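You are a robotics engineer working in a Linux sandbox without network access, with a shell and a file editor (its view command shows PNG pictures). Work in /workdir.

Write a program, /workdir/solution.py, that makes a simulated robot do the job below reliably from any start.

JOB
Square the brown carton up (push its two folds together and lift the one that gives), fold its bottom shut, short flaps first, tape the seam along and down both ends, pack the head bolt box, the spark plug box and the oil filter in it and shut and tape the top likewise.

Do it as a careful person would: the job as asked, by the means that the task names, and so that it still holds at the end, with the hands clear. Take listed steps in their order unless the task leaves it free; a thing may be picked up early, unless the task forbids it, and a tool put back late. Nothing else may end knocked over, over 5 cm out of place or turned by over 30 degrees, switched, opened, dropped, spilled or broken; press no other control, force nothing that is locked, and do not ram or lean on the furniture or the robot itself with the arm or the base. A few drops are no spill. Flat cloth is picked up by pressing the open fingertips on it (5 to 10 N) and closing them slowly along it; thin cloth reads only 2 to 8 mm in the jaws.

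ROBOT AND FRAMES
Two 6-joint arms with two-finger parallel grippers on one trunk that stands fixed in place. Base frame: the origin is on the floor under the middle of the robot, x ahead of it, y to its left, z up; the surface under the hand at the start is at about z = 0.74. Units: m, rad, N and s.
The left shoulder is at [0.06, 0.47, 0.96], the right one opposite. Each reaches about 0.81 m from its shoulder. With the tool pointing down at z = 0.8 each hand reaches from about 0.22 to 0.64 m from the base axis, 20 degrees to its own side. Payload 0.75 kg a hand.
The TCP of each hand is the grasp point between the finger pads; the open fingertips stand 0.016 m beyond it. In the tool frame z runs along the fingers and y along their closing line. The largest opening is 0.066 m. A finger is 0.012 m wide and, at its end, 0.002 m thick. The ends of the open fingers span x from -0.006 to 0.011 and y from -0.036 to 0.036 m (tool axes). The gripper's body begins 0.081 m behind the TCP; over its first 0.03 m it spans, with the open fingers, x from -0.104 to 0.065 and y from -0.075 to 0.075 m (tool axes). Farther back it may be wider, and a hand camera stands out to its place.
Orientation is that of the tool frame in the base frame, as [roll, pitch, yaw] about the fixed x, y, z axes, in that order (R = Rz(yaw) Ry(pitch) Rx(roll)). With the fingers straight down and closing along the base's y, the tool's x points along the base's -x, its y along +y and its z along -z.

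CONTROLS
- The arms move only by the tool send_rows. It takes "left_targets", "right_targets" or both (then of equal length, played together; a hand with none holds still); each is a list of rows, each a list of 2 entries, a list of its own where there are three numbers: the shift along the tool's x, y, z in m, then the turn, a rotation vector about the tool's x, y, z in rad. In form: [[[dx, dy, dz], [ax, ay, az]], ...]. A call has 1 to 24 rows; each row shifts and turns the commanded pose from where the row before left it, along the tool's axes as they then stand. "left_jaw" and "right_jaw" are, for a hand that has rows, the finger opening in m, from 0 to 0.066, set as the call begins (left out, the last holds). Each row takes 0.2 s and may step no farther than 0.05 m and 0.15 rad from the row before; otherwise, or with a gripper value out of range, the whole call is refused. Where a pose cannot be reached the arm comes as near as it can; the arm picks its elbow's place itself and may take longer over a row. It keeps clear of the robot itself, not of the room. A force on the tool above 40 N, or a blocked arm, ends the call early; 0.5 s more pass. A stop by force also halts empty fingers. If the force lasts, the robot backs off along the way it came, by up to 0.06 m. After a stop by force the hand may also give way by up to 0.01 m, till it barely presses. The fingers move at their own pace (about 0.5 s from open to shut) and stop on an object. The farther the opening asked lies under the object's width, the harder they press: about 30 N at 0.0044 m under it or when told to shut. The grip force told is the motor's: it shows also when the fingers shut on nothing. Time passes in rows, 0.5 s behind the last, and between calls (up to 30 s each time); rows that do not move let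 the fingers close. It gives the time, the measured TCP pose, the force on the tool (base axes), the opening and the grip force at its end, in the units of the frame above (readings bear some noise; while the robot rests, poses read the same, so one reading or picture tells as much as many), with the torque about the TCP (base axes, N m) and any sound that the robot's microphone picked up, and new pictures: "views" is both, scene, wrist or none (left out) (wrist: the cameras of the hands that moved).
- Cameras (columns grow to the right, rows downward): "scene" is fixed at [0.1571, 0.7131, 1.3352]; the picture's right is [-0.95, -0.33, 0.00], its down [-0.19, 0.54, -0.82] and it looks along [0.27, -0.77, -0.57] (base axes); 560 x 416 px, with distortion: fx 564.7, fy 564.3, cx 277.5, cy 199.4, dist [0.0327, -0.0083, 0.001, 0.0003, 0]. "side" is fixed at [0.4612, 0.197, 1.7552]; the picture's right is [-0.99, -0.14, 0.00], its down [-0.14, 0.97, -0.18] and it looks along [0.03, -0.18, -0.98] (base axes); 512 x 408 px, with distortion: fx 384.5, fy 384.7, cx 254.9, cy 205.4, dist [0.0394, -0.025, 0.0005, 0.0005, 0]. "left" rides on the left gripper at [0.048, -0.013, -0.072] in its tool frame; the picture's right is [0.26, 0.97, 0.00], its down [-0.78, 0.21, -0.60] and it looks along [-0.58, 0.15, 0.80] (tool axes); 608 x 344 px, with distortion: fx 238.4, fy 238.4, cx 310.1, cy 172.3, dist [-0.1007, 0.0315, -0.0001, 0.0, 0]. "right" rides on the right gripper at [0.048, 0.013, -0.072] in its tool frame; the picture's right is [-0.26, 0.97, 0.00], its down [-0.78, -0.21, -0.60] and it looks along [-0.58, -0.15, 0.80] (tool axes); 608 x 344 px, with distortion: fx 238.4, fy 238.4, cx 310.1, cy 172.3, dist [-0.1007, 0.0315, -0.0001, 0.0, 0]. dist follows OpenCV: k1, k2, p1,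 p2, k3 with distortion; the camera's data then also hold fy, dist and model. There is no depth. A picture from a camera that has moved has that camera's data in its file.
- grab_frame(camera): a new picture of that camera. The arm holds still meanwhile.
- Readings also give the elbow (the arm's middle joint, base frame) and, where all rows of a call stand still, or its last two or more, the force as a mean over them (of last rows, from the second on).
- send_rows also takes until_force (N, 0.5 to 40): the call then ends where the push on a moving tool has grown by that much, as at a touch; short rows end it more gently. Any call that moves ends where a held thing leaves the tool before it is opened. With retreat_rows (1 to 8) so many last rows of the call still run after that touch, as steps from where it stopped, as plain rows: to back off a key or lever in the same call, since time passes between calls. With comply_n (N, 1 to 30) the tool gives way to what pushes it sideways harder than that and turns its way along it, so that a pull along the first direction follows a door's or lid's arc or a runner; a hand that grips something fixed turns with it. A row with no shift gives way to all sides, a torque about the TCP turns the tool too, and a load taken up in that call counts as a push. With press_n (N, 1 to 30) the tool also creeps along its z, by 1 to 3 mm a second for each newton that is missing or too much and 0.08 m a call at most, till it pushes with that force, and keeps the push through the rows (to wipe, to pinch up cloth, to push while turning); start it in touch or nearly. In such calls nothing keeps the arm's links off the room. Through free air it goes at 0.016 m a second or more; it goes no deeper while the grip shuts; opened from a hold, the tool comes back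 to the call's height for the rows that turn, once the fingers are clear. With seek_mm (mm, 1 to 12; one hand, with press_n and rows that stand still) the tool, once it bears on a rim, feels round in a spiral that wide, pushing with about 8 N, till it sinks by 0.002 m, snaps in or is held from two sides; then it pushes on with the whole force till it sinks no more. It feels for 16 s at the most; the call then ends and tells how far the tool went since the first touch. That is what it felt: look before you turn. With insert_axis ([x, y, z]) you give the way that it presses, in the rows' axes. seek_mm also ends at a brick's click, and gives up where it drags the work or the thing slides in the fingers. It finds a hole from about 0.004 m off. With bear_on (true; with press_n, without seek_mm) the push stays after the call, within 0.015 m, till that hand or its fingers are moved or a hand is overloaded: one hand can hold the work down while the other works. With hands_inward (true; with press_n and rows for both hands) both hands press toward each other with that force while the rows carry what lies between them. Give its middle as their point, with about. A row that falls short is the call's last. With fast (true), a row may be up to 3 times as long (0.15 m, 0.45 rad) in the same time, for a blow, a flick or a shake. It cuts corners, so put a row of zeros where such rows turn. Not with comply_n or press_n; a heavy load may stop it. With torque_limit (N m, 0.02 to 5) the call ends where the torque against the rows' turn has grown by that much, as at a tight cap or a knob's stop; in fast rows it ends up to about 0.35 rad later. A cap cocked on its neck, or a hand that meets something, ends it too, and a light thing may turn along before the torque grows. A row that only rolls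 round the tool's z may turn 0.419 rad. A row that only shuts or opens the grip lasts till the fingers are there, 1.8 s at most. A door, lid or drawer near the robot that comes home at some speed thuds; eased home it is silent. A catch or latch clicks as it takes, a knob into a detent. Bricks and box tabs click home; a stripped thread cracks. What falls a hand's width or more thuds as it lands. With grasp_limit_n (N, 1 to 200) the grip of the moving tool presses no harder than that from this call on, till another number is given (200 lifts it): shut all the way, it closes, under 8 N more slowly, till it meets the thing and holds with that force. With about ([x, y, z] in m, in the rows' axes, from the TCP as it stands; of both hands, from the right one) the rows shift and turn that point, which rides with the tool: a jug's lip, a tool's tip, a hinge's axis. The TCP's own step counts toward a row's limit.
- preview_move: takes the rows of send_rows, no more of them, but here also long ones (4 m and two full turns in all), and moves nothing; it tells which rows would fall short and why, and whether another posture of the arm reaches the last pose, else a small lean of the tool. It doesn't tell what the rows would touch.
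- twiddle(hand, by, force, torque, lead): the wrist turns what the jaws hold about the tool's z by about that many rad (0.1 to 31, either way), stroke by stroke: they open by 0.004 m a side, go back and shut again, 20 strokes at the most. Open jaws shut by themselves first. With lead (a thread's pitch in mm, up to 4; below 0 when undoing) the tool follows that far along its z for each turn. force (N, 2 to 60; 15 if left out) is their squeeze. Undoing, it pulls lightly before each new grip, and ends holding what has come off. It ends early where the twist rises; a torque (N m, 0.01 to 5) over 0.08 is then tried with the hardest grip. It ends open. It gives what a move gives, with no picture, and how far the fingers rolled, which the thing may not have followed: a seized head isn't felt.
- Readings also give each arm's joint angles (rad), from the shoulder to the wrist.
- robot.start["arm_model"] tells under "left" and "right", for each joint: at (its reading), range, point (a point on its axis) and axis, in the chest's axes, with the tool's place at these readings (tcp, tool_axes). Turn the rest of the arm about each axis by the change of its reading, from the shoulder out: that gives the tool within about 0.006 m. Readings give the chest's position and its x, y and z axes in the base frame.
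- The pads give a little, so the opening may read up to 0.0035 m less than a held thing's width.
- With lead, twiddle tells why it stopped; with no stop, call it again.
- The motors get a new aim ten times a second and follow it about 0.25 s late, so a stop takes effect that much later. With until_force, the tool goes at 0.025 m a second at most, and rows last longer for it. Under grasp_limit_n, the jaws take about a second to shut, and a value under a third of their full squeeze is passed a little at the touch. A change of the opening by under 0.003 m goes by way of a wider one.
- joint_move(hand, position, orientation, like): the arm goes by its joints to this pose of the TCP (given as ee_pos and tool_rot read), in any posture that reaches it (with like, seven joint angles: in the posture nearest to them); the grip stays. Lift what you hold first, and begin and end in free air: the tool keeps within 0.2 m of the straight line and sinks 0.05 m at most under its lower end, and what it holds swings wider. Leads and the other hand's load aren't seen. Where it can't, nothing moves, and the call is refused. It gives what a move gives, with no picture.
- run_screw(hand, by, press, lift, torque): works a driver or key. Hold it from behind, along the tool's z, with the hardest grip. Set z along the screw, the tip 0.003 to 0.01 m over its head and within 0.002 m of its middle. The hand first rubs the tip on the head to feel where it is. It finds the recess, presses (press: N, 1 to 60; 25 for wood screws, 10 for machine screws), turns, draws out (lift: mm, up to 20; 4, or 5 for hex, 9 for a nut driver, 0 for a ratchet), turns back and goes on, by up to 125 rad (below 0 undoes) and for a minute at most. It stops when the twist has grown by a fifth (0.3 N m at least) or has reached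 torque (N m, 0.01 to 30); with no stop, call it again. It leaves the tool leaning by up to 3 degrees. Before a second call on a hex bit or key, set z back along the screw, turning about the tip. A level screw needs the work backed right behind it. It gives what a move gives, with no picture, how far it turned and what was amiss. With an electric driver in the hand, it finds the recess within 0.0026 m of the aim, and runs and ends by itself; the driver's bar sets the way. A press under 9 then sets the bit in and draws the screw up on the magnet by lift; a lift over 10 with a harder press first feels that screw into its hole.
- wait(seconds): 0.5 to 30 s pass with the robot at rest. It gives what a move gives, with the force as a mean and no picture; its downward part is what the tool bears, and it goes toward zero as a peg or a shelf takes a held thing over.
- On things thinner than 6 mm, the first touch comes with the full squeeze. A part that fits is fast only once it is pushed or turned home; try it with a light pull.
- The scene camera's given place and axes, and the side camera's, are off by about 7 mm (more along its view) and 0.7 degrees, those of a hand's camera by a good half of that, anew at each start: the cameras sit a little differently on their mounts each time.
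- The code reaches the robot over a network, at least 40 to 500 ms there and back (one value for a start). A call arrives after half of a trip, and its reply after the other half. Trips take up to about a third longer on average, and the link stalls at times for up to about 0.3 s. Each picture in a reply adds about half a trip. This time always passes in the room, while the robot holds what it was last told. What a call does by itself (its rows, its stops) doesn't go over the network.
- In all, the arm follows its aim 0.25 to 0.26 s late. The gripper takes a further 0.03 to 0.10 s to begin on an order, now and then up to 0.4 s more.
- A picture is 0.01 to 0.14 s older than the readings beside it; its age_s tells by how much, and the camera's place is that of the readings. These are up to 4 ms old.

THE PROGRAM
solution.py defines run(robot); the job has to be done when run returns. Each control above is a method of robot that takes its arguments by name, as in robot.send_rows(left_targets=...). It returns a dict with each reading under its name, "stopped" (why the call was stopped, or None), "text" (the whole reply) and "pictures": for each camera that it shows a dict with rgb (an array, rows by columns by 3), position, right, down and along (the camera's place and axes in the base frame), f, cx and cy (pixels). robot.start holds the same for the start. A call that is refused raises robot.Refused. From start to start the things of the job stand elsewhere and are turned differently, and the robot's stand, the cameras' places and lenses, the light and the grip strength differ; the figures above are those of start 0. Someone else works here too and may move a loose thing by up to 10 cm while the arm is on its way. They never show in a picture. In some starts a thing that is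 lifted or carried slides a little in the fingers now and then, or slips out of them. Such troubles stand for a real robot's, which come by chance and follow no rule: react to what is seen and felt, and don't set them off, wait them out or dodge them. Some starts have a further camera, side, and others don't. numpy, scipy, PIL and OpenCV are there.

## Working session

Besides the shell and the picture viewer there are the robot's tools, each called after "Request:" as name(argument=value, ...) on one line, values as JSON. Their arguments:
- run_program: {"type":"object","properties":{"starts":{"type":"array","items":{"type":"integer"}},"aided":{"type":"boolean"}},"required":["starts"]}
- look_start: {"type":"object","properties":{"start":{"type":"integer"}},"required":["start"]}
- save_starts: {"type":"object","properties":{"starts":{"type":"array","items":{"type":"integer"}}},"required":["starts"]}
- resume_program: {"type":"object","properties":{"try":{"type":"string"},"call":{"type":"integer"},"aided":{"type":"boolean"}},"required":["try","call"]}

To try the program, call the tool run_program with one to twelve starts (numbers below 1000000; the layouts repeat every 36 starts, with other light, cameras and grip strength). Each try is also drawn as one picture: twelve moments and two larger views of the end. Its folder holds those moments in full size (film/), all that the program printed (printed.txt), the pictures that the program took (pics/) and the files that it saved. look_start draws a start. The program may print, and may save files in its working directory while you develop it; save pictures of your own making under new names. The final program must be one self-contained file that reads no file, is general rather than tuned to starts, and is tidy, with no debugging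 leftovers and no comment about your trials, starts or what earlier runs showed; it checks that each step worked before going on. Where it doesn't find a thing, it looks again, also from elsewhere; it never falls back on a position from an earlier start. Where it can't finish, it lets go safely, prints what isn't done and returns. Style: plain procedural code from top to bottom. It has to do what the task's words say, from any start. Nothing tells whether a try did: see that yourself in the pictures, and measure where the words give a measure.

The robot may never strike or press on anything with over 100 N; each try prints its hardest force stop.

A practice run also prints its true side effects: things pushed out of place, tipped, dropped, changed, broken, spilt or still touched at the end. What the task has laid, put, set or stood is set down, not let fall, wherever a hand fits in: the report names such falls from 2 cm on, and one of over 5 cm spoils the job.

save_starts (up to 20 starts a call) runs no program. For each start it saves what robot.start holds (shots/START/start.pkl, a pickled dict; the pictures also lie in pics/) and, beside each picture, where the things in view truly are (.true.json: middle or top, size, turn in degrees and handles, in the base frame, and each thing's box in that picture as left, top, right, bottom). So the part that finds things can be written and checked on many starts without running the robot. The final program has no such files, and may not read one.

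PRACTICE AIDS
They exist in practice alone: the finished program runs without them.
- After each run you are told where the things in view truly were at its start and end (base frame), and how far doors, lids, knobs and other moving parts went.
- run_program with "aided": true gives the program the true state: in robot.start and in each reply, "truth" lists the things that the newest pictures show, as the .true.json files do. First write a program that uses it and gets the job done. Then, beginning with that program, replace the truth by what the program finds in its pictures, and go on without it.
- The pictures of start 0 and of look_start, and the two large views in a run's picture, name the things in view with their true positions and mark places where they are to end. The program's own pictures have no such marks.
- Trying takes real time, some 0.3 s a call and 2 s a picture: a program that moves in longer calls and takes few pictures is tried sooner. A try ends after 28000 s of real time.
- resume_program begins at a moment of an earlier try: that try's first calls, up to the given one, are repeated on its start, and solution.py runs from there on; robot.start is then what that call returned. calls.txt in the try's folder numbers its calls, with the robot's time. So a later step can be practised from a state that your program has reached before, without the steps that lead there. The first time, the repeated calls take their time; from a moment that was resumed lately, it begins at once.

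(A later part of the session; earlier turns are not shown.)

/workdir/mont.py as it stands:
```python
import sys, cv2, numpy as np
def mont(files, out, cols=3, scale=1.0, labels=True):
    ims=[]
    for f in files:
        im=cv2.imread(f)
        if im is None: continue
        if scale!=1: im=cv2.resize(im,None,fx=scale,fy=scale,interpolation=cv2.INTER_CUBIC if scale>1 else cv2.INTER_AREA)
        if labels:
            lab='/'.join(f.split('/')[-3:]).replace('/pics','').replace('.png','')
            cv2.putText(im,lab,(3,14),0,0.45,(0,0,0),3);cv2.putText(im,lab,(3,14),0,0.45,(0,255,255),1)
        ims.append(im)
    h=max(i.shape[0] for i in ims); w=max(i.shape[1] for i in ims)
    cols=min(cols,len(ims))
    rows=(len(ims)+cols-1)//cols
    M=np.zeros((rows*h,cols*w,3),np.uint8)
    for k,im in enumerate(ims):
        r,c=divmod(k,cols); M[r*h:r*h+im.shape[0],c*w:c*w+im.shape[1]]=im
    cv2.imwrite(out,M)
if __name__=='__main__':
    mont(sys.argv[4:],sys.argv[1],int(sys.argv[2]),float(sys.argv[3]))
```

View /workdir/v/a.png

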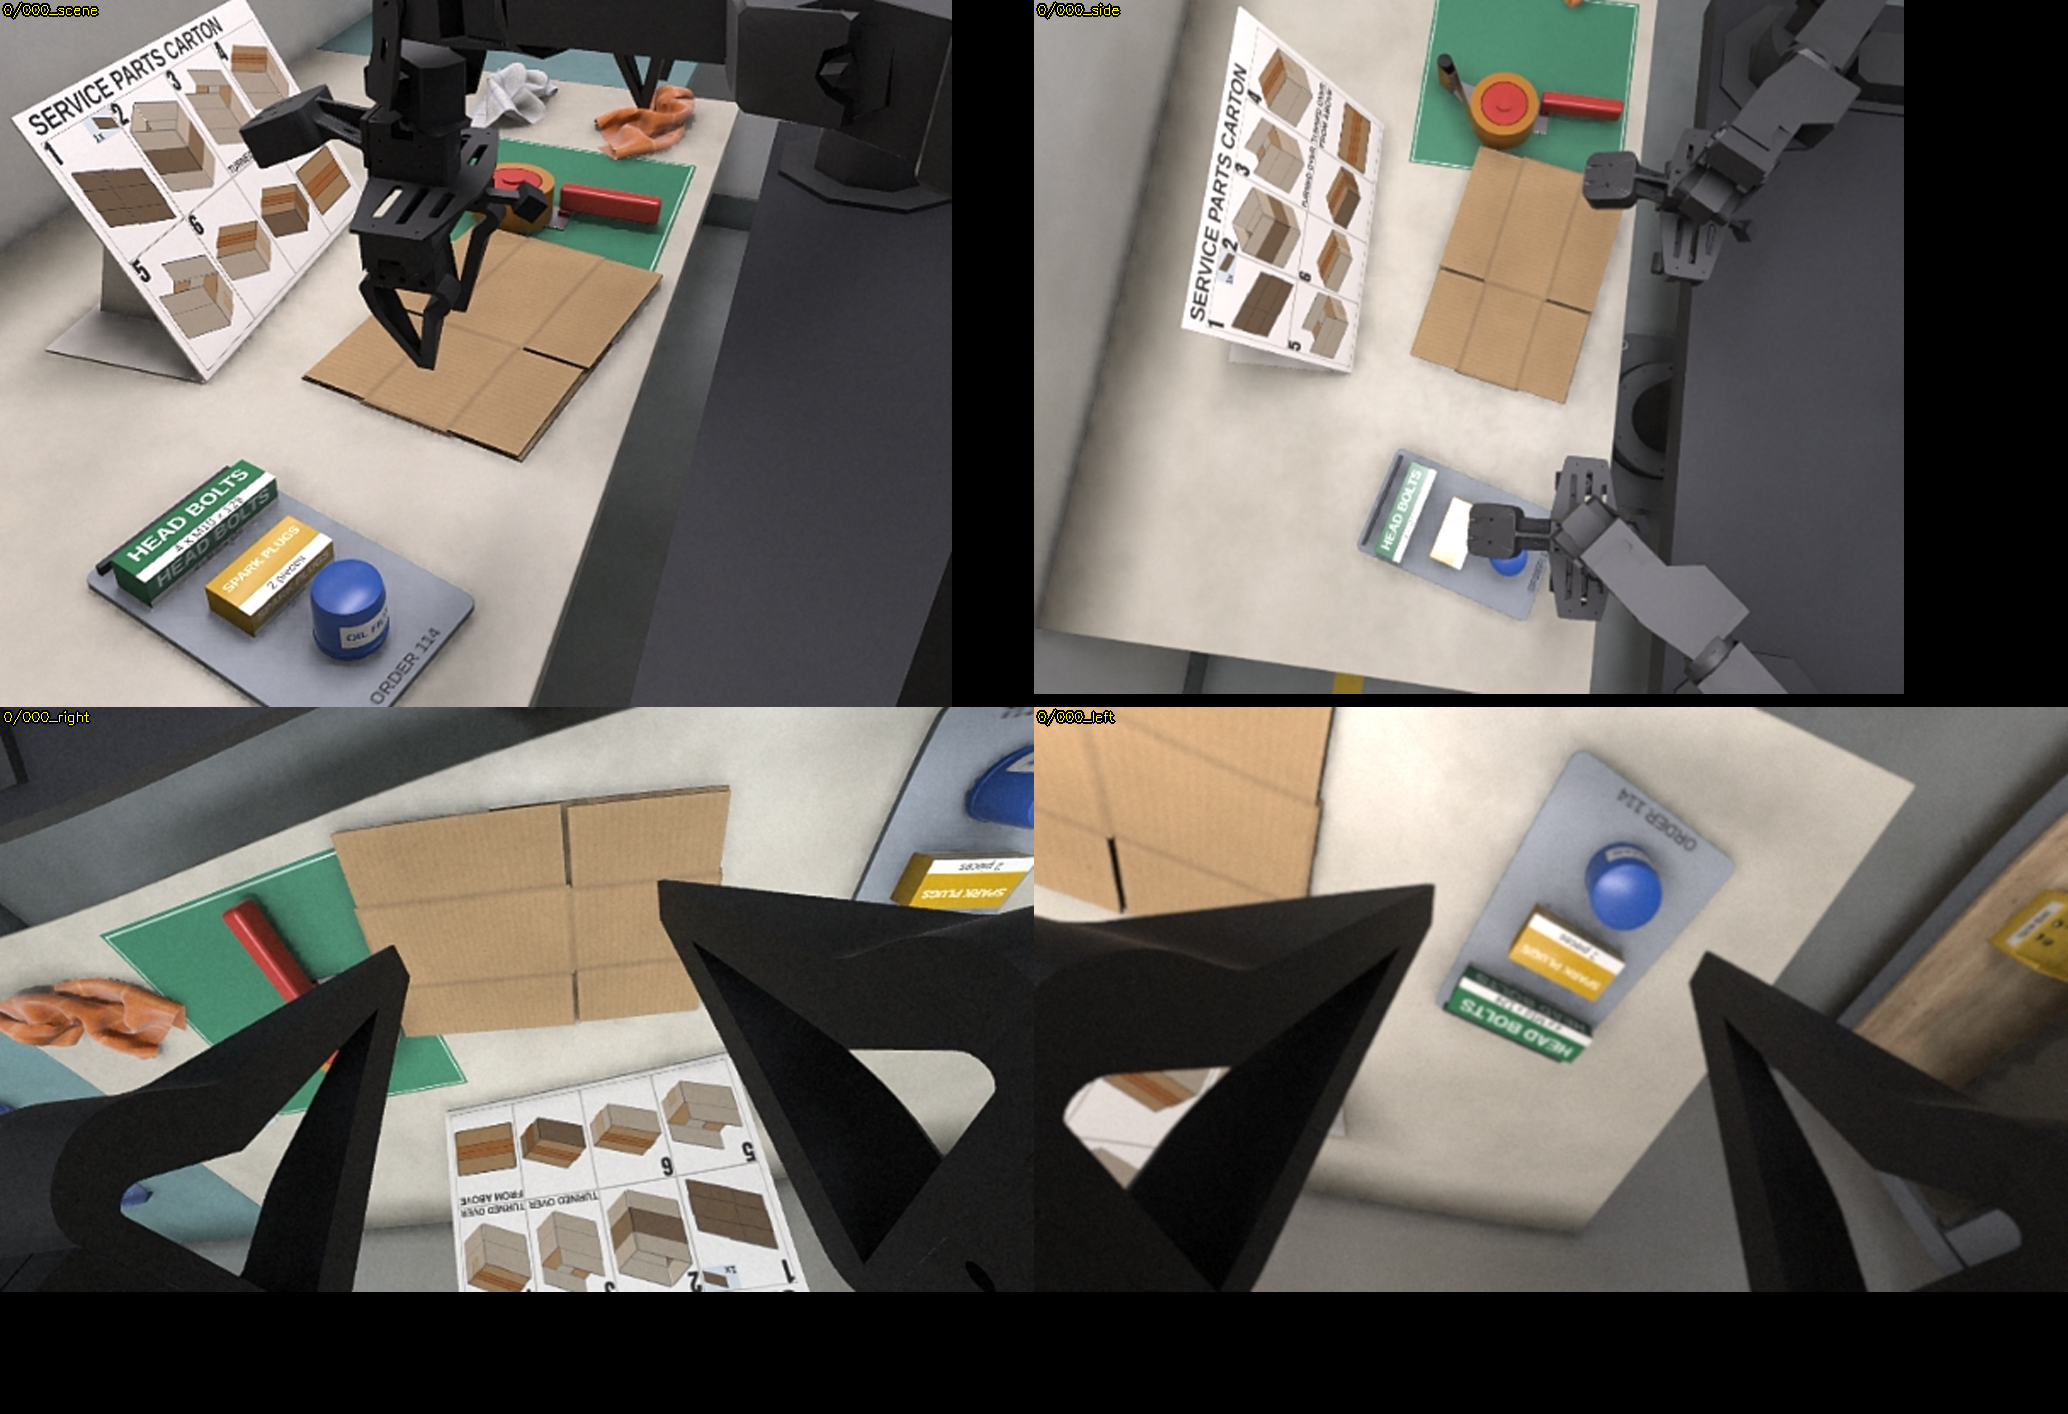

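View /workdir/v/b.png

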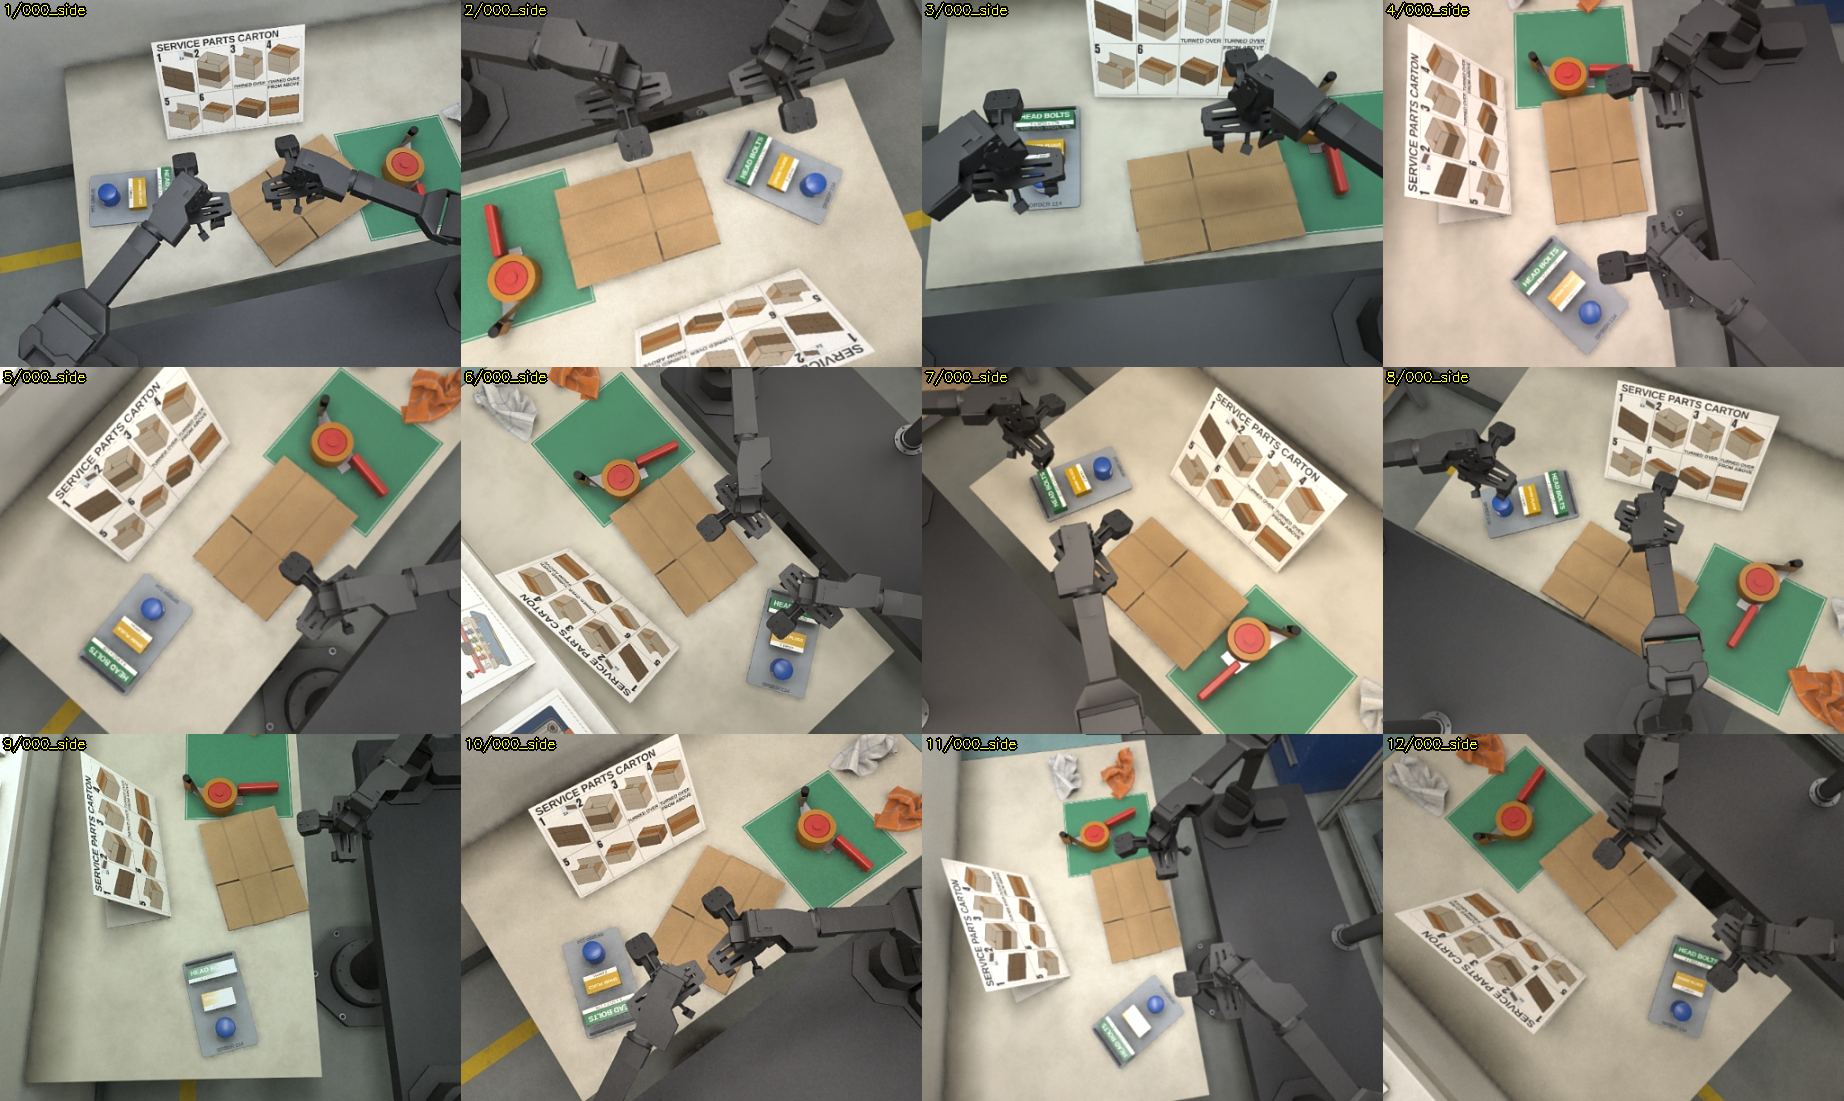

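```bash
cd /workdir; python3 - <<'E'
import json,pickle,glob
for s in range(36):
    T={}
    for f in glob.glob(f'shots/{s}/pics/*.true.json'):
        for t in json.load(open(f))['things']: T[t['name']]=t
    S=pickle.load(open(f'shots/{s}/start.pkl','rb'))
    def g(n):
        return (T[n]['centre'],T[n].get('yaw')) if n in T else None
    print(s,'C',g('brown carton'),'G',g('red tape gun'),'B',g('order board'),'L',g('leaflet'))
    if s==3: 
        for n in T:
            if 'carton' not in n or 'wall' in n: print(T[n])
names=set()
for f in glob.glob(f'shots/*/pics/*.true.json'):
    for t in json.load(open(f))['things']: names.add(t['name'])
print(names)
for s in range(36):
    S=pickle.load(open(f'shots/{s}/start.pkl','rb'))
    P=S['pictures']
    print(s,S['chest position'],S['arm_model']['left']['point'][1],S['arm_model']['right']['point'][1],[ (c,P[c]['position'].round(2).tolist(),P[c]['rgb'].shape[:2],round(P[c]['f'])) for c in ('scene','side') if c in P],P['left']['rgb'].shape[:2],P['left']['f'])
E
```

```text
0 C ([0.434, -0.055, 0.742], -100.0) G None B ([0.46, 0.283, 0.749], -105.0) L None
1 C ([0.418, -0.064, 0.742], -68.0) G None B ([0.547, 0.326, 0.749], 174.0) L None
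2 C ([0.407, -0.069, 0.742], -89.0) G None B ([0.412, 0.245, 0.749], 138.0) L None
3 C ([0.384, -0.124, 0.742], -86.0) G ([0.512, -0.472, 0.769], -2.0) B ([0.535, 0.18, 0.749], -93.0) L ([0.759, -0.163, 0.873], -97.0)
{'name': 'head bolt box', 'centre': [0.62, 0.177, 0.763], 'size': [0.138, 0.04, 0.03], 'yaw': -93.0, 'tilt': 0, 'foot_top_z': [0.748, 0.778], 'box': [253, 178, 323, 214]}
{'name': 'spark plug box', 'centre': [0.54, 0.18, 0.761], 'size': [0.09, 0.048, 0.026], 'yaw': -93.0, 'tilt': 0, 'foot_top_z': [0.748, 0.774], 'box': [272, 147, 326, 185]}
{'name': 'oil filter', 'centre': [0.461, 0.184, 0.775], 'size': [0.056, 0.056, 0.054], 'yaw': -93.0, 'tilt': 0, 'foot_top_z': [0.748, 0.802], 'box': [294, 113, 329, 156]}
{'name': 'brown carton back wall', 'centre': [0.395, -0.274, 0.751], 'moves': 'turns', 'axis': [-1.0, -0.07, 0.0], 'pivot': [0.402, -0.383, 0.749], 'now': 178.0, 'shut_open': [90.0, 0.0], 'box': [-10, -10, 101, 68]}
{'name': 'brown carton left wall', 'centre': [0.382, -0.089, 0.748], 'moves': 'turns', 'axis': [-1.0, -0.07, 0.0], 'pivot': [0.387, -0.164, 0.749], 'now': 2.0, 'shut_open': [90.0, 0.0], 'box': [72, -7, 201, 83]}
{'name': 'red tape gun', 'centre': [0.512, -0.472, 0.769], 'size': [0.307, 0.125, 0.058], 'yaw': -2.0, 'tilt': 0, 'foot_top_z': [0.74, 0.798], 'handles': [[0.418, -0.486, 0.769]]}
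{'name': 'order board', 'centre': [0.535, 0.18, 0.749], 'size': [0.16, 0.27, 0.018], 'yaw': -93.0, 'tilt': 0, 'foot_top_z': [0.74, 0.758], 'box': [250, 80, 366, 214]}
{'name': 'leaflet', 'centre': [0.759, -0.163, 0.873], 'size': [0.42, 0.193, 0.265], 'yaw': -97.0, 'tilt': 0, 'foot_top_z': [0.74, 1.005], 'box': [1, 192, 235, 353]}
4 C ([0.455, -0.154, 0.742], -86.0) G None B ([0.546, 0.139, 0.749], -136.0) L None
5 C None G None B None L None
6 C ([0.434, -0.141, 0.742], -94.0) G None B ([0.405, 0.185, 0.749], 124.0) L None
7 C ([0.441, -0.108, 0.742], -89.0) G None B ([0.49, 0.225, 0.749], 70.0) L None
8 C ([0.332, -0.14, 0.742], -95.0) G ([0.476, -0.547, 0.769], -7.0) B ([0.428, 0.142, 0.749], -136.0) L ([0.75, -0.194, 0.873], -77.0)
9 C None G None B None L None
10 C ([0.412, -0.142, 0.742], -65.0) G None B ([0.474, 0.144, 0.749], 74.0) L None
11 C ([0.436, -0.161, 0.742], -84.0) G None B ([0.484, 0.153, 0.749], -59.0) L None
12 C ([0.403, -0.201, 0.742], -93.0) G None B ([0.461, 0.118, 0.749], 116.0) L None
13 C ([0.418, -0.086, 0.742], -90.0) G None B ([0.412, 0.264, 0.749], -94.0) L None
14 C ([0.471, -0.15, 0.742], -87.0) G ([0.431, -0.487, 0.769], -14.0) B ([0.518, 0.204, 0.749], 14.0) L ([0.75, -0.268, 0.873], -91.0)
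15 C ([0.438, -0.186, 0.742], -63.0) G ([0.478, -0.533, 0.769], 2.0) B ([0.478, 0.166, 0.749], 135.0) L ([0.795, -0.223, 0.873], -99.0)
16 C ([0.457, -0.084, 0.742], -93.0) G None B ([0.512, 0.243, 0.749], 78.0) L None
17 C ([0.418, -0.186, 0.742], -90.0) G None B ([0.494, 0.152, 0.749], -178.0) L None
18 C ([0.435, -0.116, 0.742], -106.0) G None B ([0.512, 0.25, 0.749], 80.0) L None
19 C ([0.385, -0.097, 0.742], -85.0) G ([0.457, -0.432, 0.769], 19.0) B None L None
20 C ([0.466, -0.101, 0.742], -110.0) G None B ([0.489, 0.266, 0.749], -68.0) L None
21 C ([0.465, -0.21, 0.742], -98.0) G None B ([0.496, 0.041, 0.749], 78.0) L None
22 C ([0.409, -0.076, 0.742], -72.0) G None B ([0.437, 0.316, 0.749], -115.0) L None
23 C ([0.442, -0.194, 0.742], -84.0) G None B ([0.41, 0.1, 0.749], 19.0) L None
24 C ([0.418, -0.036, 0.742], -90.0) G ([0.448, -0.42, 0.769], 0.0) B ([0.449, 0.312, 0.749], -78.0) L None
25 C ([0.424, -0.214, 0.742], -81.0) G ([0.394, -0.619, 0.769], 6.0) B ([0.495, 0.167, 0.749], -162.0) L ([0.762, -0.12, 0.873], -95.0)
26 C ([0.375, -0.119, 0.742], -87.0) G None B ([0.5, 0.245, 0.749], 64.0) L ([0.705, -0.166, 0.873], -97.0)
27 C ([0.418, -0.086, 0.742], -90.0) G None B ([0.493, 0.2, 0.749], -158.0) L None
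28 C None G ([0.546, -0.507, 0.769], -4.0) B None L None
29 C ([0.4, -0.038, 0.742], -83.0) G ([0.439, -0.371, 0.769], 9.0) B ([0.499, 0.283, 0.749], 2.0) L None
30 C ([0.438, -0.08, 0.742], -82.0) G None B ([0.552, 0.275, 0.749], -158.0) L None
31 C ([0.471, -0.13, 0.742], -67.0) G None B ([0.455, 0.216, 0.749], 111.0) L None
32 C None G None B ([0.474, 0.162, 0.749], -87.0) L None
33 C None G None B ([0.538, 0.208, 0.749], 45.0) L None
34 C ([0.404, -0.112, 0.742], -119.0) G None B ([0.391, 0.259, 0.749], 159.0) L ([0.694, -0.026, 0.873], -105.0)
35 C ([0.391, -0.146, 0.742], -88.0) G None B ([0.428, 0.16, 0.749], -22.0) L None
{'spark plug box', 'red tape gun', 'brown carton right wall', 'brown carton right bottom flap', 'brown carton back top flap', 'brown carton', 'brown carton left bottom flap', 'brown carton left wall', 'brown carton right top flap', 'leaflet', 'brown carton left top flap', 'brown carton inside', 'brown carton front bottom flap', 'brown carton back bottom flap', 'oil filter', 'head bolt box', 'brown carton front top flap', 'brown carton back wall', 'order board'}
0 [0.0001, -0.0001, 0.9599] [0.06, 0.47, 0.0] [0.06, -0.47, 0.0] [('scene', [0.16, 0.71, 1.34], (416, 560), 565), ('side', [0.46, 0.2, 1.76], (408, 512), 384)] (344, 608) 238.4
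1 [-0.0, 0.0, 0.9601] [0.06, 0.47, 0.0] [0.06, -0.47, 0.0] [('scene', [0.14, 0.75, 1.34], (416, 560), 575), ('side', [-0.03, 0.19, 2.04], (408, 512), 542)] (344, 608) 238.4
2 [0.0002, -0.0001, 0.96] [0.06, 0.47, 0.0] [0.06, -0.47, 0.0] [('scene', [0.27, -0.69, 1.38], (416, 560), 538), ('side', [0.59, -0.05, 1.73], (408, 512), 436)] (344, 608) 238.4
3 [-0.0002, -0.0001, 0.9599] [0.06, 0.47, 0.0] [0.06, -0.47, 0.0] [('scene', [0.59, 0.5, 1.52], (416, 560), 462), ('side', [0.05, -0.03, 1.7], (408, 512), 489)] (344, 608) 238.4
4 [-0.0001, 0.0001, 0.96] [0.06, 0.47, 0.0] [0.06, -0.47, 0.0] [('scene', [0.21, -0.99, 1.76], (416, 560), 575), ('side', [0.44, 0.17, 1.77], (408, 512), 434)] (344, 608) 238.4
5 [0.0003, 0.0002, 0.9601] [0.06, 0.47, 0.0] [0.06, -0.47, 0.0] [('scene', [0.19, -1.05, 1.6], (416, 560), 575), ('side', [0.41, 0.04, 1.99], (408, 512), 542)] (344, 608) 238.4
6 [0.0001, 0.0001, 0.9601] [0.06, 0.47, 0.0] [0.06, -0.47, 0.0] [('scene', [0.4, -0.79, 1.38], (416, 560), 541), ('side', [0.59, 0.01, 2.11], (408, 512), 542)] (344, 608) 238.4
7 [-0.0001, 0.0, 0.9601] [0.06, 0.47, 0.0] [0.06, -0.47, 0.0] [('scene', [-0.03, 0.56, 1.88], (416, 560), 575), ('side', [0.15, -0.42, 2.02], (408, 512), 542)] (344, 608) 238.4
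8 [-0.0, -0.0001, 0.9599] [0.06, 0.47, 0.0] [0.06, -0.47, 0.0] [('scene', [-0.1, 0.33, 1.55], (416, 560), 536), ('side', [0.03, -0.36, 2.08], (408, 512), 542)] (344, 608) 238.4
9 [0.0001, 0.0001, 0.96] [0.06, 0.47, 0.0] [0.06, -0.47, 0.0] [('scene', [0.38, -0.49, 1.8], (416, 560), 383), ('side', [0.58, 0.34, 1.99], (408, 512), 482)] (344, 608) 238.4
10 [0.0001, 0.0001, 0.9601] [0.06, 0.47, 0.0] [0.06, -0.47, 0.0] [('scene', [0.19, -0.64, 1.5], (416, 560), 561), ('side', [0.13, 0.11, 2.04], (408, 512), 542)] (344, 608) 238.4
11 [-0.0, -0.0001, 0.96] [0.06, 0.47, 0.0] [0.06, -0.47, 0.0] [('scene', [0.34, -0.76, 1.48], (416, 560), 462), ('side', [0.43, 0.14, 1.78], (408, 512), 331)] (344, 608) 238.4
12 [-0.0003, -0.0, 0.9601] [0.06, 0.47, 0.0] [0.06, -0.47, 0.0] [('scene', [0.19, -1.12, 1.67], (416, 560), 575), ('side', [0.57, -0.08, 1.8], (408, 512), 388)] (344, 608) 238.4
13 [-0.0001, 0.0002, 0.9601] [0.06, 0.47, 0.0] [0.06, -0.47, 0.0] [('scene', [0.11, -0.89, 1.7], (416, 560), 575), ('side', [0.52, -0.24, 1.74], (408, 512), 390)] (344, 608) 238.4
14 [-0.0001, 0.0001, 0.9601] [0.06, 0.47, 0.0] [0.06, -0.47, 0.0] [('scene', [0.49, 0.67, 1.47], (416, 560), 472), ('side', [0.19, 0.22, 1.75], (408, 512), 427)] (344, 608) 238.4
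15 [0.0002, 0.0001, 0.96] [0.06, 0.47, 0.0] [0.06, -0.47, 0.0] [('scene', [0.42, 0.64, 1.33], (416, 560), 490), ('side', [0.6, 0.04, 1.74], (408, 512), 406)] (344, 608) 238.4
16 [0.0001, 0.0002, 0.96] [0.06, 0.47, 0.0] [0.06, -0.47, 0.0] [('scene', [0.29, -0.74, 1.37], (416, 560), 494), ('side', [0.34, -0.25, 1.75], (408, 512), 499)] (344, 608) 238.4
17 [0.0, -0.0, 0.9602] [0.06, 0.47, 0.0] [0.06, -0.47, 0.0] [('scene', [0.07, -0.73, 1.42], (416, 560), 575), ('side', [0.43, -0.19, 2.14], (408, 512), 542)] (344, 608) 238.4
18 [-0.0001, 0.0001, 0.9598] [0.06, 0.47, 0.0] [0.06, -0.47, 0.0] [('scene', [0.23, -0.6, 1.53], (416, 560), 552), ('side', [0.3, 0.16, 1.75], (408, 512), 424)] (344, 608) 238.4
19 [0.0001, 0.0001, 0.9599] [0.06, 0.47, 0.0] [0.06, -0.47, 0.0] [('scene', [-0.02, 1.07, 1.88], (416, 560), 575), ('side', [0.15, 0.23, 1.91], (408, 512), 542)] (344, 608) 238.4
20 [0.0001, -0.0, 0.9599] [0.06, 0.47, 0.0] [0.06, -0.47, 0.0] [('scene', [0.83, 0.43, 1.57], (416, 560), 451), ('side', [0.26, 0.21, 1.75], (408, 512), 466)] (344, 608) 238.4
21 [-0.0002, -0.0001, 0.9601] [0.06, 0.47, 0.0] [0.06, -0.47, 0.0] [('scene', [0.18, -0.68, 1.54], (416, 560), 575), ('side', [0.56, -0.17, 1.74], (408, 512), 454)] (344, 608) 238.4
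22 [-0.0002, 0.0, 0.9598] [0.06, 0.47, 0.0] [0.06, -0.47, 0.0] [('scene', [0.33, -0.63, 1.49], (416, 560), 536), ('side', [0.57, 0.12, 1.76], (408, 512), 446)] (344, 608) 238.4
23 [-0.0001, 0.0002, 0.9602] [0.06, 0.47, 0.0] [0.06, -0.47, 0.0] [('scene', [-0.1, -0.83, 1.74], (416, 560), 575), ('side', [0.28, 0.15, 1.71], (408, 512), 463)] (344, 608) 238.4
24 [0.0, 0.0, 0.9599] [0.06, 0.47, 0.0] [0.06, -0.47, 0.0] [('scene', [0.16, 0.51, 1.62], (416, 560), 487), ('side', [-0.02, -0.14, 2.05], (408, 512), 542)] (344, 608) 238.4
25 [-0.0001, 0.0001, 0.9601] [0.06, 0.47, 0.0] [0.06, -0.47, 0.0] [('scene', [-0.34, 0.78, 2.06], (416, 560), 575), ('side', [0.24, 0.13, 1.75], (408, 512), 493)] (344, 608) 238.4
26 [0.0001, -0.0001, 0.9599] [0.06, 0.47, 0.0] [0.06, -0.47, 0.0] [('scene', [0.18, 0.63, 1.47], (416, 560), 484), ('side', [0.18, -0.0, 1.77], (408, 512), 482)] (344, 608) 238.4
27 [0.0, 0.0, 0.96] [0.06, 0.47, 0.0] [0.06, -0.47, 0.0] [('scene', [0.25, -0.7, 1.42], (416, 560), 575), ('side', [0.22, 0.18, 1.73], (408, 512), 442)] (344, 608) 238.4
28 [-0.0001, 0.0001, 0.9599] [0.06, 0.47, 0.0] [0.06, -0.47, 0.0] [('scene', [0.43, -0.84, 1.43], (416, 560), 450), ('side', [0.11, 0.26, 1.9], (408, 512), 373)] (344, 608) 238.4
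29 [0.0001, -0.0001, 0.96] [0.06, 0.47, 0.0] [0.06, -0.47, 0.0] [('scene', [0.15, 0.74, 1.36], (416, 560), 538), ('side', [0.11, 0.43, 2.04], (408, 512), 542)] (344, 608) 238.4
30 [0.0, 0.0001, 0.9601] [0.06, 0.47, 0.0] [0.06, -0.47, 0.0] [('scene', [0.4, -0.73, 1.35], (416, 560), 456), ('side', [0.33, 0.06, 1.77], (408, 512), 395)] (344, 608) 238.4
31 [-0.0001, 0.0001, 0.96] [0.06, 0.47, 0.0] [0.06, -0.47, 0.0] [('scene', [0.39, -0.74, 1.4], (416, 560), 495), ('side', [0.3, -0.2, 1.72], (408, 512), 422)] (344, 608) 238.4
32 [-0.0001, 0.0001, 0.96] [0.06, 0.47, 0.0] [0.06, -0.47, 0.0] [('scene', [0.14, -0.67, 1.36], (416, 560), 575), ('side', [0.1, 0.03, 2.02], (408, 512), 542)] (344, 608) 238.4
33 [0.0001, 0.0, 0.9602] [0.06, 0.47, 0.0] [0.06, -0.47, 0.0] [('scene', [0.41, -0.61, 1.58], (416, 560), 467), ('side', [0.32, 0.06, 1.77], (408, 512), 452)] (344, 608) 238.4
34 [-0.0, -0.0, 0.9599] [0.06, 0.47, 0.0] [0.06, -0.47, 0.0] [('scene', [0.39, 0.73, 1.37], (416, 560), 525), ('side', [0.22, 0.14, 1.76], (408, 512), 542)] (344, 608) 238.4
35 [0.0, 0.0002, 0.96] [0.06, 0.47, 0.0] [0.06, -0.47, 0.0] [('scene', [0.16, -0.71, 1.4], (416, 560), 551), ('side', [0.31, 0.25, 1.7], (408, 512), 408)] (344, 608) 238.4
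```

```bash
cd /workdir; python3 mont.py v/b.png 4 0.9 shots/{1,2,3,4,5,6,7,8,9,10,11,12}/pics/000_scene.png
```

```text
(no output)
```

View /workdir/v/b.png

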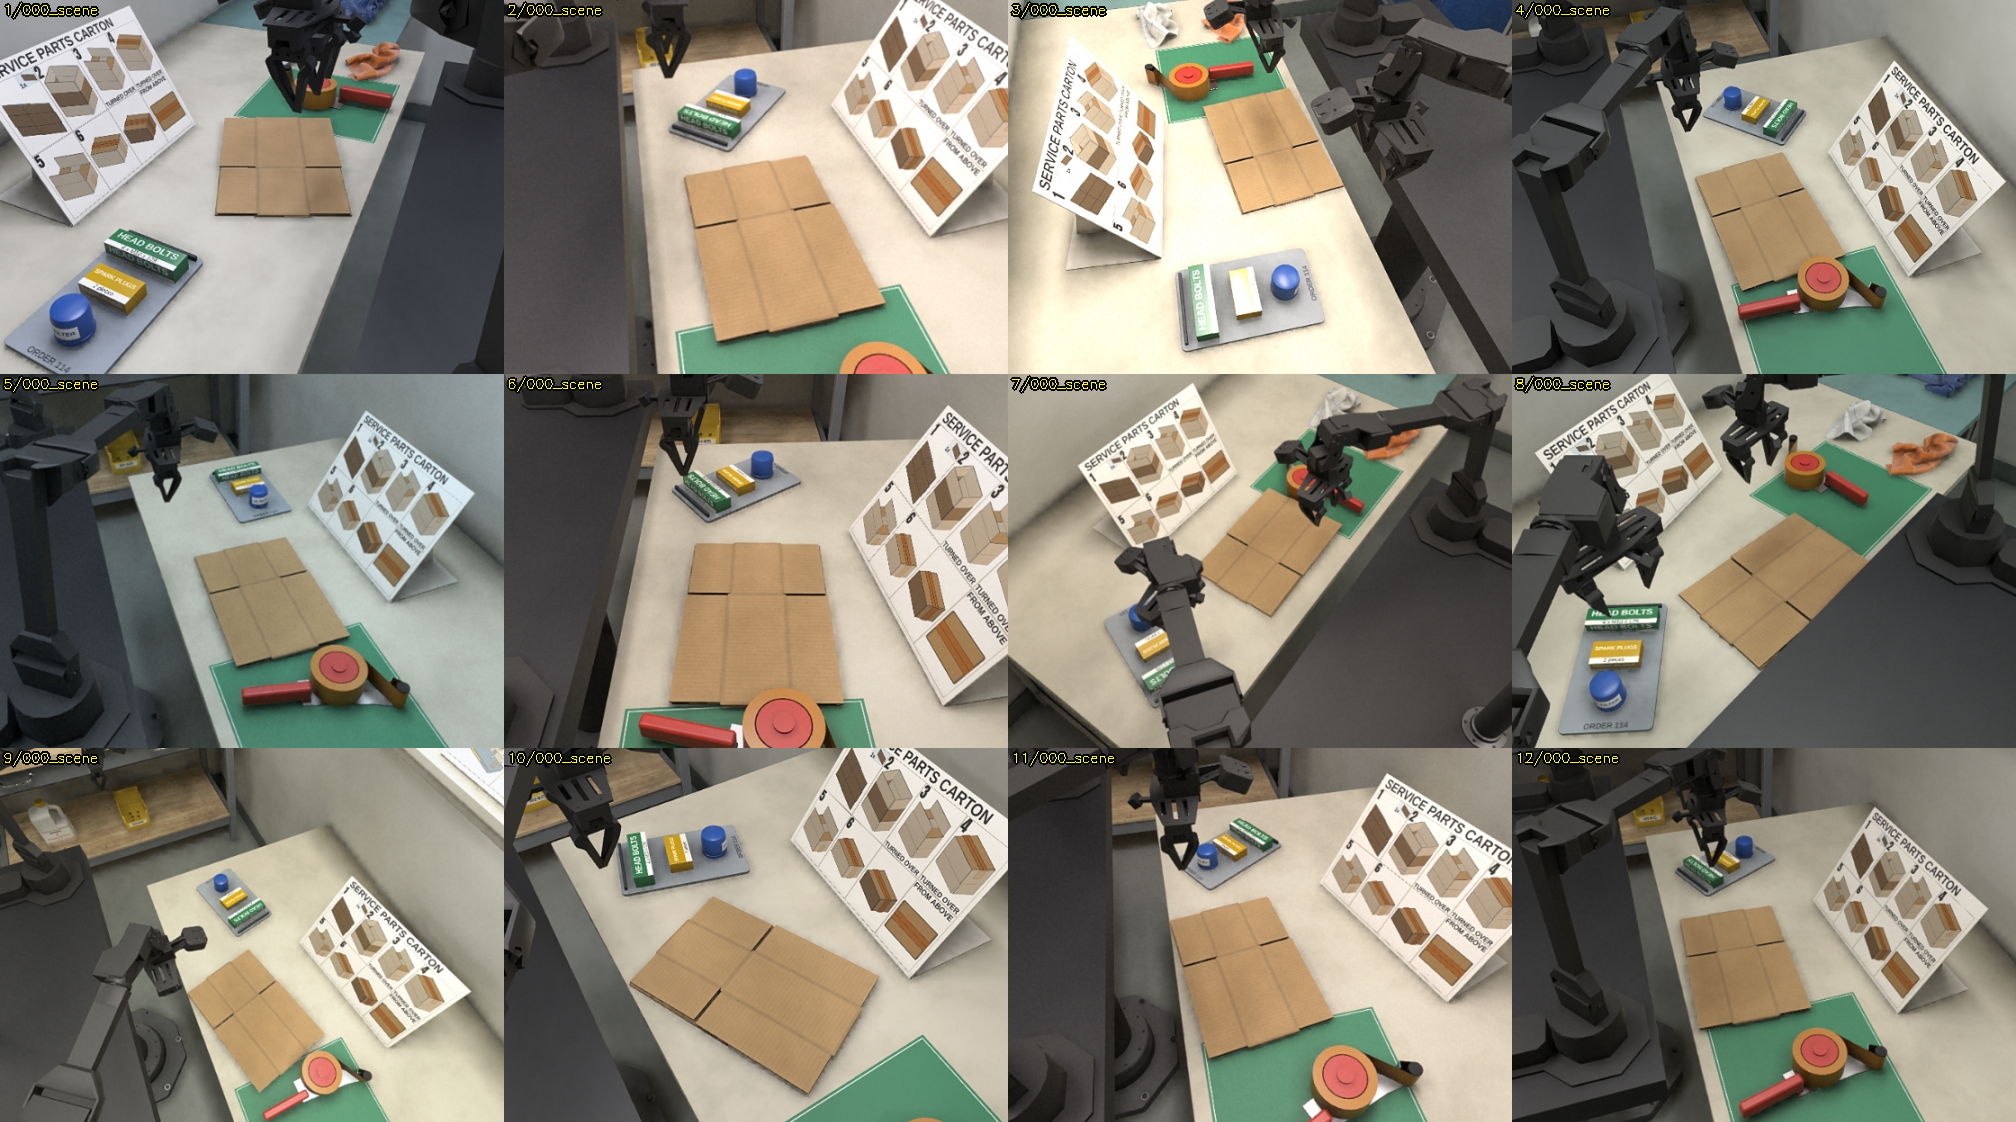

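```bash
cd /workdir; mkdir -p dev; cat > dev/lib0.py <<'E'
import numpy as np, cv2, time
from scipy.spatial.transform import Rotation as Rot

def rpy(v): return Rot.from_euler('xyz', v).as_matrix()
def rv(v): return Rot.from_rotvec(v).as_matrix()
def logm(R): return Rot.from_matrix(R).as_rotvec()
def unit(v):
    v=np.asarray(v,float); return v/np.linalg.norm(v)
def frame(z, x):
    z=unit(z); x=np.asarray(x,float); x=unit(x-z*(x@z)); return np.column_stack([x,np.cross(z,x),z])
DOWN=frame([0,0,-1],[-1,0,0])
S={}
def init(robot):
    S['robot']=robot; S['r']=robot.start
    S['cmd']={h:meas(h) for h in ('left','right')}
def meas(h):
    r=S['r']; return np.array(r[h+'_ee_pos']), rpy(r[h+'_tool_rot'])
def rows_to(p0,R0,p1,R1,n):
    out=[]; w=logm(R0.T@R1)/n; R=R0
    for i in range(n):
        out.append([(R.T@((p1-p0)/n)).tolist(), w.tolist()]); R=R@rv(w)
    return out
def go(goals, step=0.04, turn=0.13, jaws={}, **kw):
    robot=S['robot']; n=1
    for h,(p,R) in goals.items():
        p0,R0=S['cmd'][h]
        n=max(n,int(np.ceil(np.linalg.norm(np.array(p)-p0)/step)),int(np.ceil(np.linalg.norm(logm(R0.T@R))/turn)))
    rows={h:rows_to(*S['cmd'][h],np.array(p,float),R,n) for h,(p,R) in goals.items()}
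    for i in range(0,n,24):
        a={h+'_targets':rows[h][i:i+24] for h in rows}
        for h in jaws: a[h+'_jaw']=jaws[h]
        r=robot.send_rows(**a,**kw); S['r']=r
        if r['stopped']: print('STOP',r['stopped']); break
    for h,(p,R) in goals.items():
        S['cmd'][h]=(np.array(p,float),R) if not r['stopped'] else meas(h)
        m=meas(h)
        print(h,'t',r['clock'],'cmd',np.round(p,4),'err',np.round((m[0]-p)*1000,1),'rot',np.round(np.degrees(logm(m[1]@R.T)),1),'F',r[h+'_ft_force'],'gap',r[h+'_finger_gap'])
    return r
def lookat(h,cam,target,up):
    # tool pose for a camera place
    s=-1 if h=='left' else 1
    c=np.array([0.048,0.013*s,-0.072])
    al=unit([-0.58,-0.15*s,0.80]); dn=np.array([-0.78,-0.21*s,-0.60])
    Ct=frame(al,dn); Cb=frame(np.array(target)-np.array(cam),up)
    R=Cb@Ct.T
    return np.array(cam)-R@c,R
E
cat > dev/e1.py <<'E'
def run(robot):
    init(robot)
    t0=time.time()
    r=go({'right':([0.42,-0.47,0.90],DOWN)},views='both')
    print(r['text']); print(r.keys())
    print(r.get('truth'))
    go({'right':([0.50,-0.47,0.84],DOWN)},views='wrist')
    go({'right':([0.58,-0.47,0.83],DOWN)},views='wrist')
    Rz=lambda a: rv([0,0,np.radians(a)])
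    go({'right':([0.60,-0.42,0.84],Rz(-90)@DOWN)},views='wrist')
    go({'right':([0.52,-0.42,0.84],Rz(-90)@DOWN)},views='wrist')
    go({'right':([0.55,-0.53,0.86],Rz(0)@DOWN)},views='none')
    go({'right':([0.60,-0.53,0.83],Rz(90)@DOWN)},views='wrist')
    go({'right':([0.52,-0.53,0.84],Rz(90)@DOWN)},views='wrist')
    go({'right':([0.50,-0.40,0.95],DOWN)},views='none')
    go({'right':lookat('right',[0.50,-0.25,1.0],[0.75,-0.25,0.92],[0,0,1])},views='wrist')
    go({'right':lookat('right',[0.50,-0.08,1.0],[0.75,-0.08,0.92],[0,0,1])},views='wrist')
    print(time.time()-t0)
E
cat dev/lib0.py dev/e1.py > solution.py
```

```text
(no output)
```

Request:
run_program(starts=[3], aided=true)

```text
start 3: the program ran to its end; ended at 24 s after 11 calls; force stops 0; side effects: none; picture: runs/003_start3/film.png
truly, at the start (base frame, m): brown carton middle [0.384, -0.124, 0.742], turned -86.0 degrees; head bolt box middle [0.62, 0.177, 0.763], turned -93.0 degrees; brown carton inside top [0.34, -0.127, 0.818], turned -86.0 degrees; spark plug box middle [0.54, 0.18, 0.761], turned -93.0 degrees; oil filter middle [0.461, 0.184, 0.775], turned -93.0 degrees; brown carton back wall middle [0.395, -0.274, 0.751], turned to 178.0 degrees (shut 90.0, open 0.0); brown carton back top flap middle [0.483, -0.268, 0.751], turned to 0.0 degrees (shut 90.0, open 0.0); brown carton back bottom flap middle [0.306, -0.28, 0.751], turned to 0.0 degrees (shut 90.0, open 0.0); brown carton left wall middle [0.382, -0.089, 0.748], turned to 2.0 degrees (shut 90.0, open 0.0); brown carton front top flap middle [0.473, -0.118, 0.742], turned to 0.0 degrees (shut 90.0, open 0.0); brown carton front bottom flap middle [0.296, -0.13, 0.742], turned to 0.0 degrees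 (shut 90.0, open 0.0); brown carton left top flap middle [0.467, -0.083, 0.748], turned to 0.0 degrees (shut 90.0, open 0.0); brown carton left bottom flap middle [0.297, -0.095, 0.748], turned to 0.0 degrees (shut 90.0, open 0.0); red tape gun middle [0.512, -0.472, 0.769], turned -2.0 degrees; order board middle [0.535, 0.18, 0.749], turned -93.0 degrees; leaflet middle [0.759, -0.163, 0.873], turned -97.0 degrees
truly, at the end (base frame, m): brown carton middle [0.384, -0.124, 0.742], turned -86.0 degrees; head bolt box middle [0.62, 0.177, 0.763], turned -93.0 degrees; brown carton inside top [0.34, -0.127, 0.818], turned -86.0 degrees; spark plug box middle [0.54, 0.18, 0.761], turned -93.0 degrees; oil filter middle [0.461, 0.184, 0.775], turned -93.0 degrees; leaflet middle [0.759, -0.163, 0.873], turned -97.0 degrees; brown carton left top flap middle [0.467, -0.083, 0.748], turned to 0.0 degrees (shut 90.0, open 0.0); brown carton front top flap middle [0.473, -0.118, 0.742], turned to 0.0 degrees (shut 90.0, open 0.0); brown carton left wall middle [0.382, -0.089, 0.748], turned to 2.0 degrees (shut 90.0, open 0.0); brown carton back top flap middle [0.483, -0.268, 0.751], turned to 0.0 degrees (shut 90.0, open 0.0); brown carton back wall middle [0.395, -0.274, 0.751], turned to 178.0 degrees (shut 90.0, open 0.0); order board middle [0.535, 0.18, 0.749], turned -93.0 degrees; brown carton left bottom flap middle [0.297, -0.095, 0.748], turned to 0.0 degrees (shut 90.0, open 0.0); brown carton front bottom flap middle [0.296, -0.13, 0.742], turned to 0.0 degrees (shut 90.0, open 0.0); brown carton back bottom flap middle [0.306, -0.28, 0.751], turned to 0.0 degrees (shut 90.0, open 0.0); red tape gun middle [0.512, -0.472, 0.769], turned -2.0 degrees
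truly, parts that move: brown carton back wall turns from 90 (shut) to 0 (open) degrees: 178 at the start, 178 to 178 on the way, 178 at the end; brown carton back top flap turns from 90 (shut) to 0 (open) degrees: 0 at the start, 0 to 0 on the way, 0 at the end; brown carton back bottom flap turns from 90 (shut) to 0 (open) degrees: 0 at the start, 0 to 0 on the way, 0 at the end; brown carton left wall turns from 90 (shut) to 0 (open) degrees: 2 at the start, 2 to 2 on the way, 2 at the end; brown carton front top flap turns from 90 (shut) to 0 (open) degrees: 0 at the start, 0 to 0 on the way, 0 at the end; brown carton front bottom flap turns from 90 (shut) to 0 (open) degrees: 0 at the start, 0 to 0 on the way, 0 at the end; brown carton left top flap turns from 90 (shut) to 0 (open) degrees: 0 at the start, 0 to 0 on the way, 0 at the end; brown carton left bottom flap turns from 90 (shut) to 0 (open) degrees: 0 at the start, 0 to 0 on the way, 0 at the end
-0.27, 0.751], 'now': 0.0, 'shut_open': [90.0, 0.0]}, {'name': 'brown carton back bottom flap', 'centre': [0.306, -0.28, 0.751], 'handles': [[0.279, -0.318, 0.751]], 'moves': 'turns', 'axis': [0.07, -1.0, 0.0], 'pivot': [0.344, -0.277, 0.751], 'now': 0.0, 'shut_open': [90.0, 0.0]}, {'name': 'orange wiping cloth', 'centre': [0.365, -0.796, 0.755], 'corners': [[0.343, -0.703, 0.745], [0.321, -0.917, 0.75], [0.461, -0.815, 0.741], [0.392, -0.657, 0.743]], 'top_z': 0.789, 'own_corners': [[0.321, -0.917, 0.75], [0.36, -0.838, 0.741], [0.43, -0.693, 0.741], [0.461, -0.815, 0.741]], 'lies_open': 0.32}, {'name': 'order board', 'centre': [0.535, 0.18, 0.749], 'size': [0.16, 0.27, 0.018], 'yaw': -93.0, 'tilt': 0, 'foot_top_z': [0.74, 0.758]}, {'name': 'brown carton front top flap', 'centre': [0.473, -0.118, 0.742], 'handles':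 [[0.503, -0.116, 0.742]], 'moves': 'turns', 'axis': [0.07, -1.0, 0.0], 'pivot': [0.435, -0.121, 0.742], 'now': 0.0, 'shut_open': [90.0, 0.0]}, {'name': 'brown carton left wall', 'centre': [0.382, -0.089, 0.748], 'moves': 'turns', 'axis': [-1.0, -0.07, 0.0], 'pivot': [0.387, -0.164, 0.749], 'now': 2.0, 'shut_open': [90.0, 0.0]}, {'name': 'brown carton left bottom flap', 'centre': [0.297, -0.095, 0.748], 'handles': [[0.269, -0.121, 0.749]], 'moves': 'turns', 'axis': [0.07, -1.0, 0.03], 'pivot': [0.335, -0.092, 0.748], 'now': 0.0, 'shut_open': [90.0, 0.0]}]
right t 3.4 cmd [ 0.5  -0.47  0.84] err [-4.5  3.4  1.8] rot [0.5 0.2 0.4] F [-9.9, -0.8, 1.4] gap 0.066
right t 4.6 cmd [ 0.58 -0.47  0.83] err [-2.   1.1  2.4] rot [0.6 0.  0.4] F [-14.6, 0.4, -0.4] gap 0.066
right t 8.0 cmd [ 0.6  -0.42  0.84] err [0.1 0.3 2.3] rot [0.7 0.  0.1] F [-16.9, -1.3, 0.0] gap 0.066
right t 9.1 cmd [ 0.52 -0.42  0.84] err [ -1.   -2.6 -10.8] rot [0.4 1.8 0.1] F [12.2, 1.4, -3.2] gap 0.066
right t 12.4 cmd [ 0.55 -0.53  0.86] err [0.4 3.3 0.9] rot [ 0.8 -0.1 -0.1] F [-14.1, 2.7, -0.7] gap 0.066
right t 15.6 cmd [ 0.6  -0.53  0.83] err [-1.7  1.5 -1.3] rot [ 0.8  0.2 -0.5] F [-17.0, 1.7, 1.0] gap 0.066
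right t 16.9 cmd [ 0.52 -0.53  0.84] err [  0.6   3.9 -16. ] rot [0.9 1.7 0.1] F [14.2, -1.0, -3.5] gap 0.066
right t 20.2 cmd [ 0.5  -0.4   0.95] err [ -3.   -0.7 -16.7] rot [0.4 2.  0.2] F [-0.7, -0.3, -6.9] gap 0.066
right t 22.0 cmd [ 0.5823 -0.2506  0.9702] err [-4.5 -3.2  3. ] rot [ 0.2  0.7 -0.4] F [-8.8, -4.7, -0.2] gap 0.066
right t 23.7 cmd [ 0.5823 -0.0806  0.9702] err [ 0.4 -1.5  4. ] rot [ 0.1 -0.1 -0.2] F [-14.4, -14.9, -4.4] gap 0.066
28.074761390686035
```

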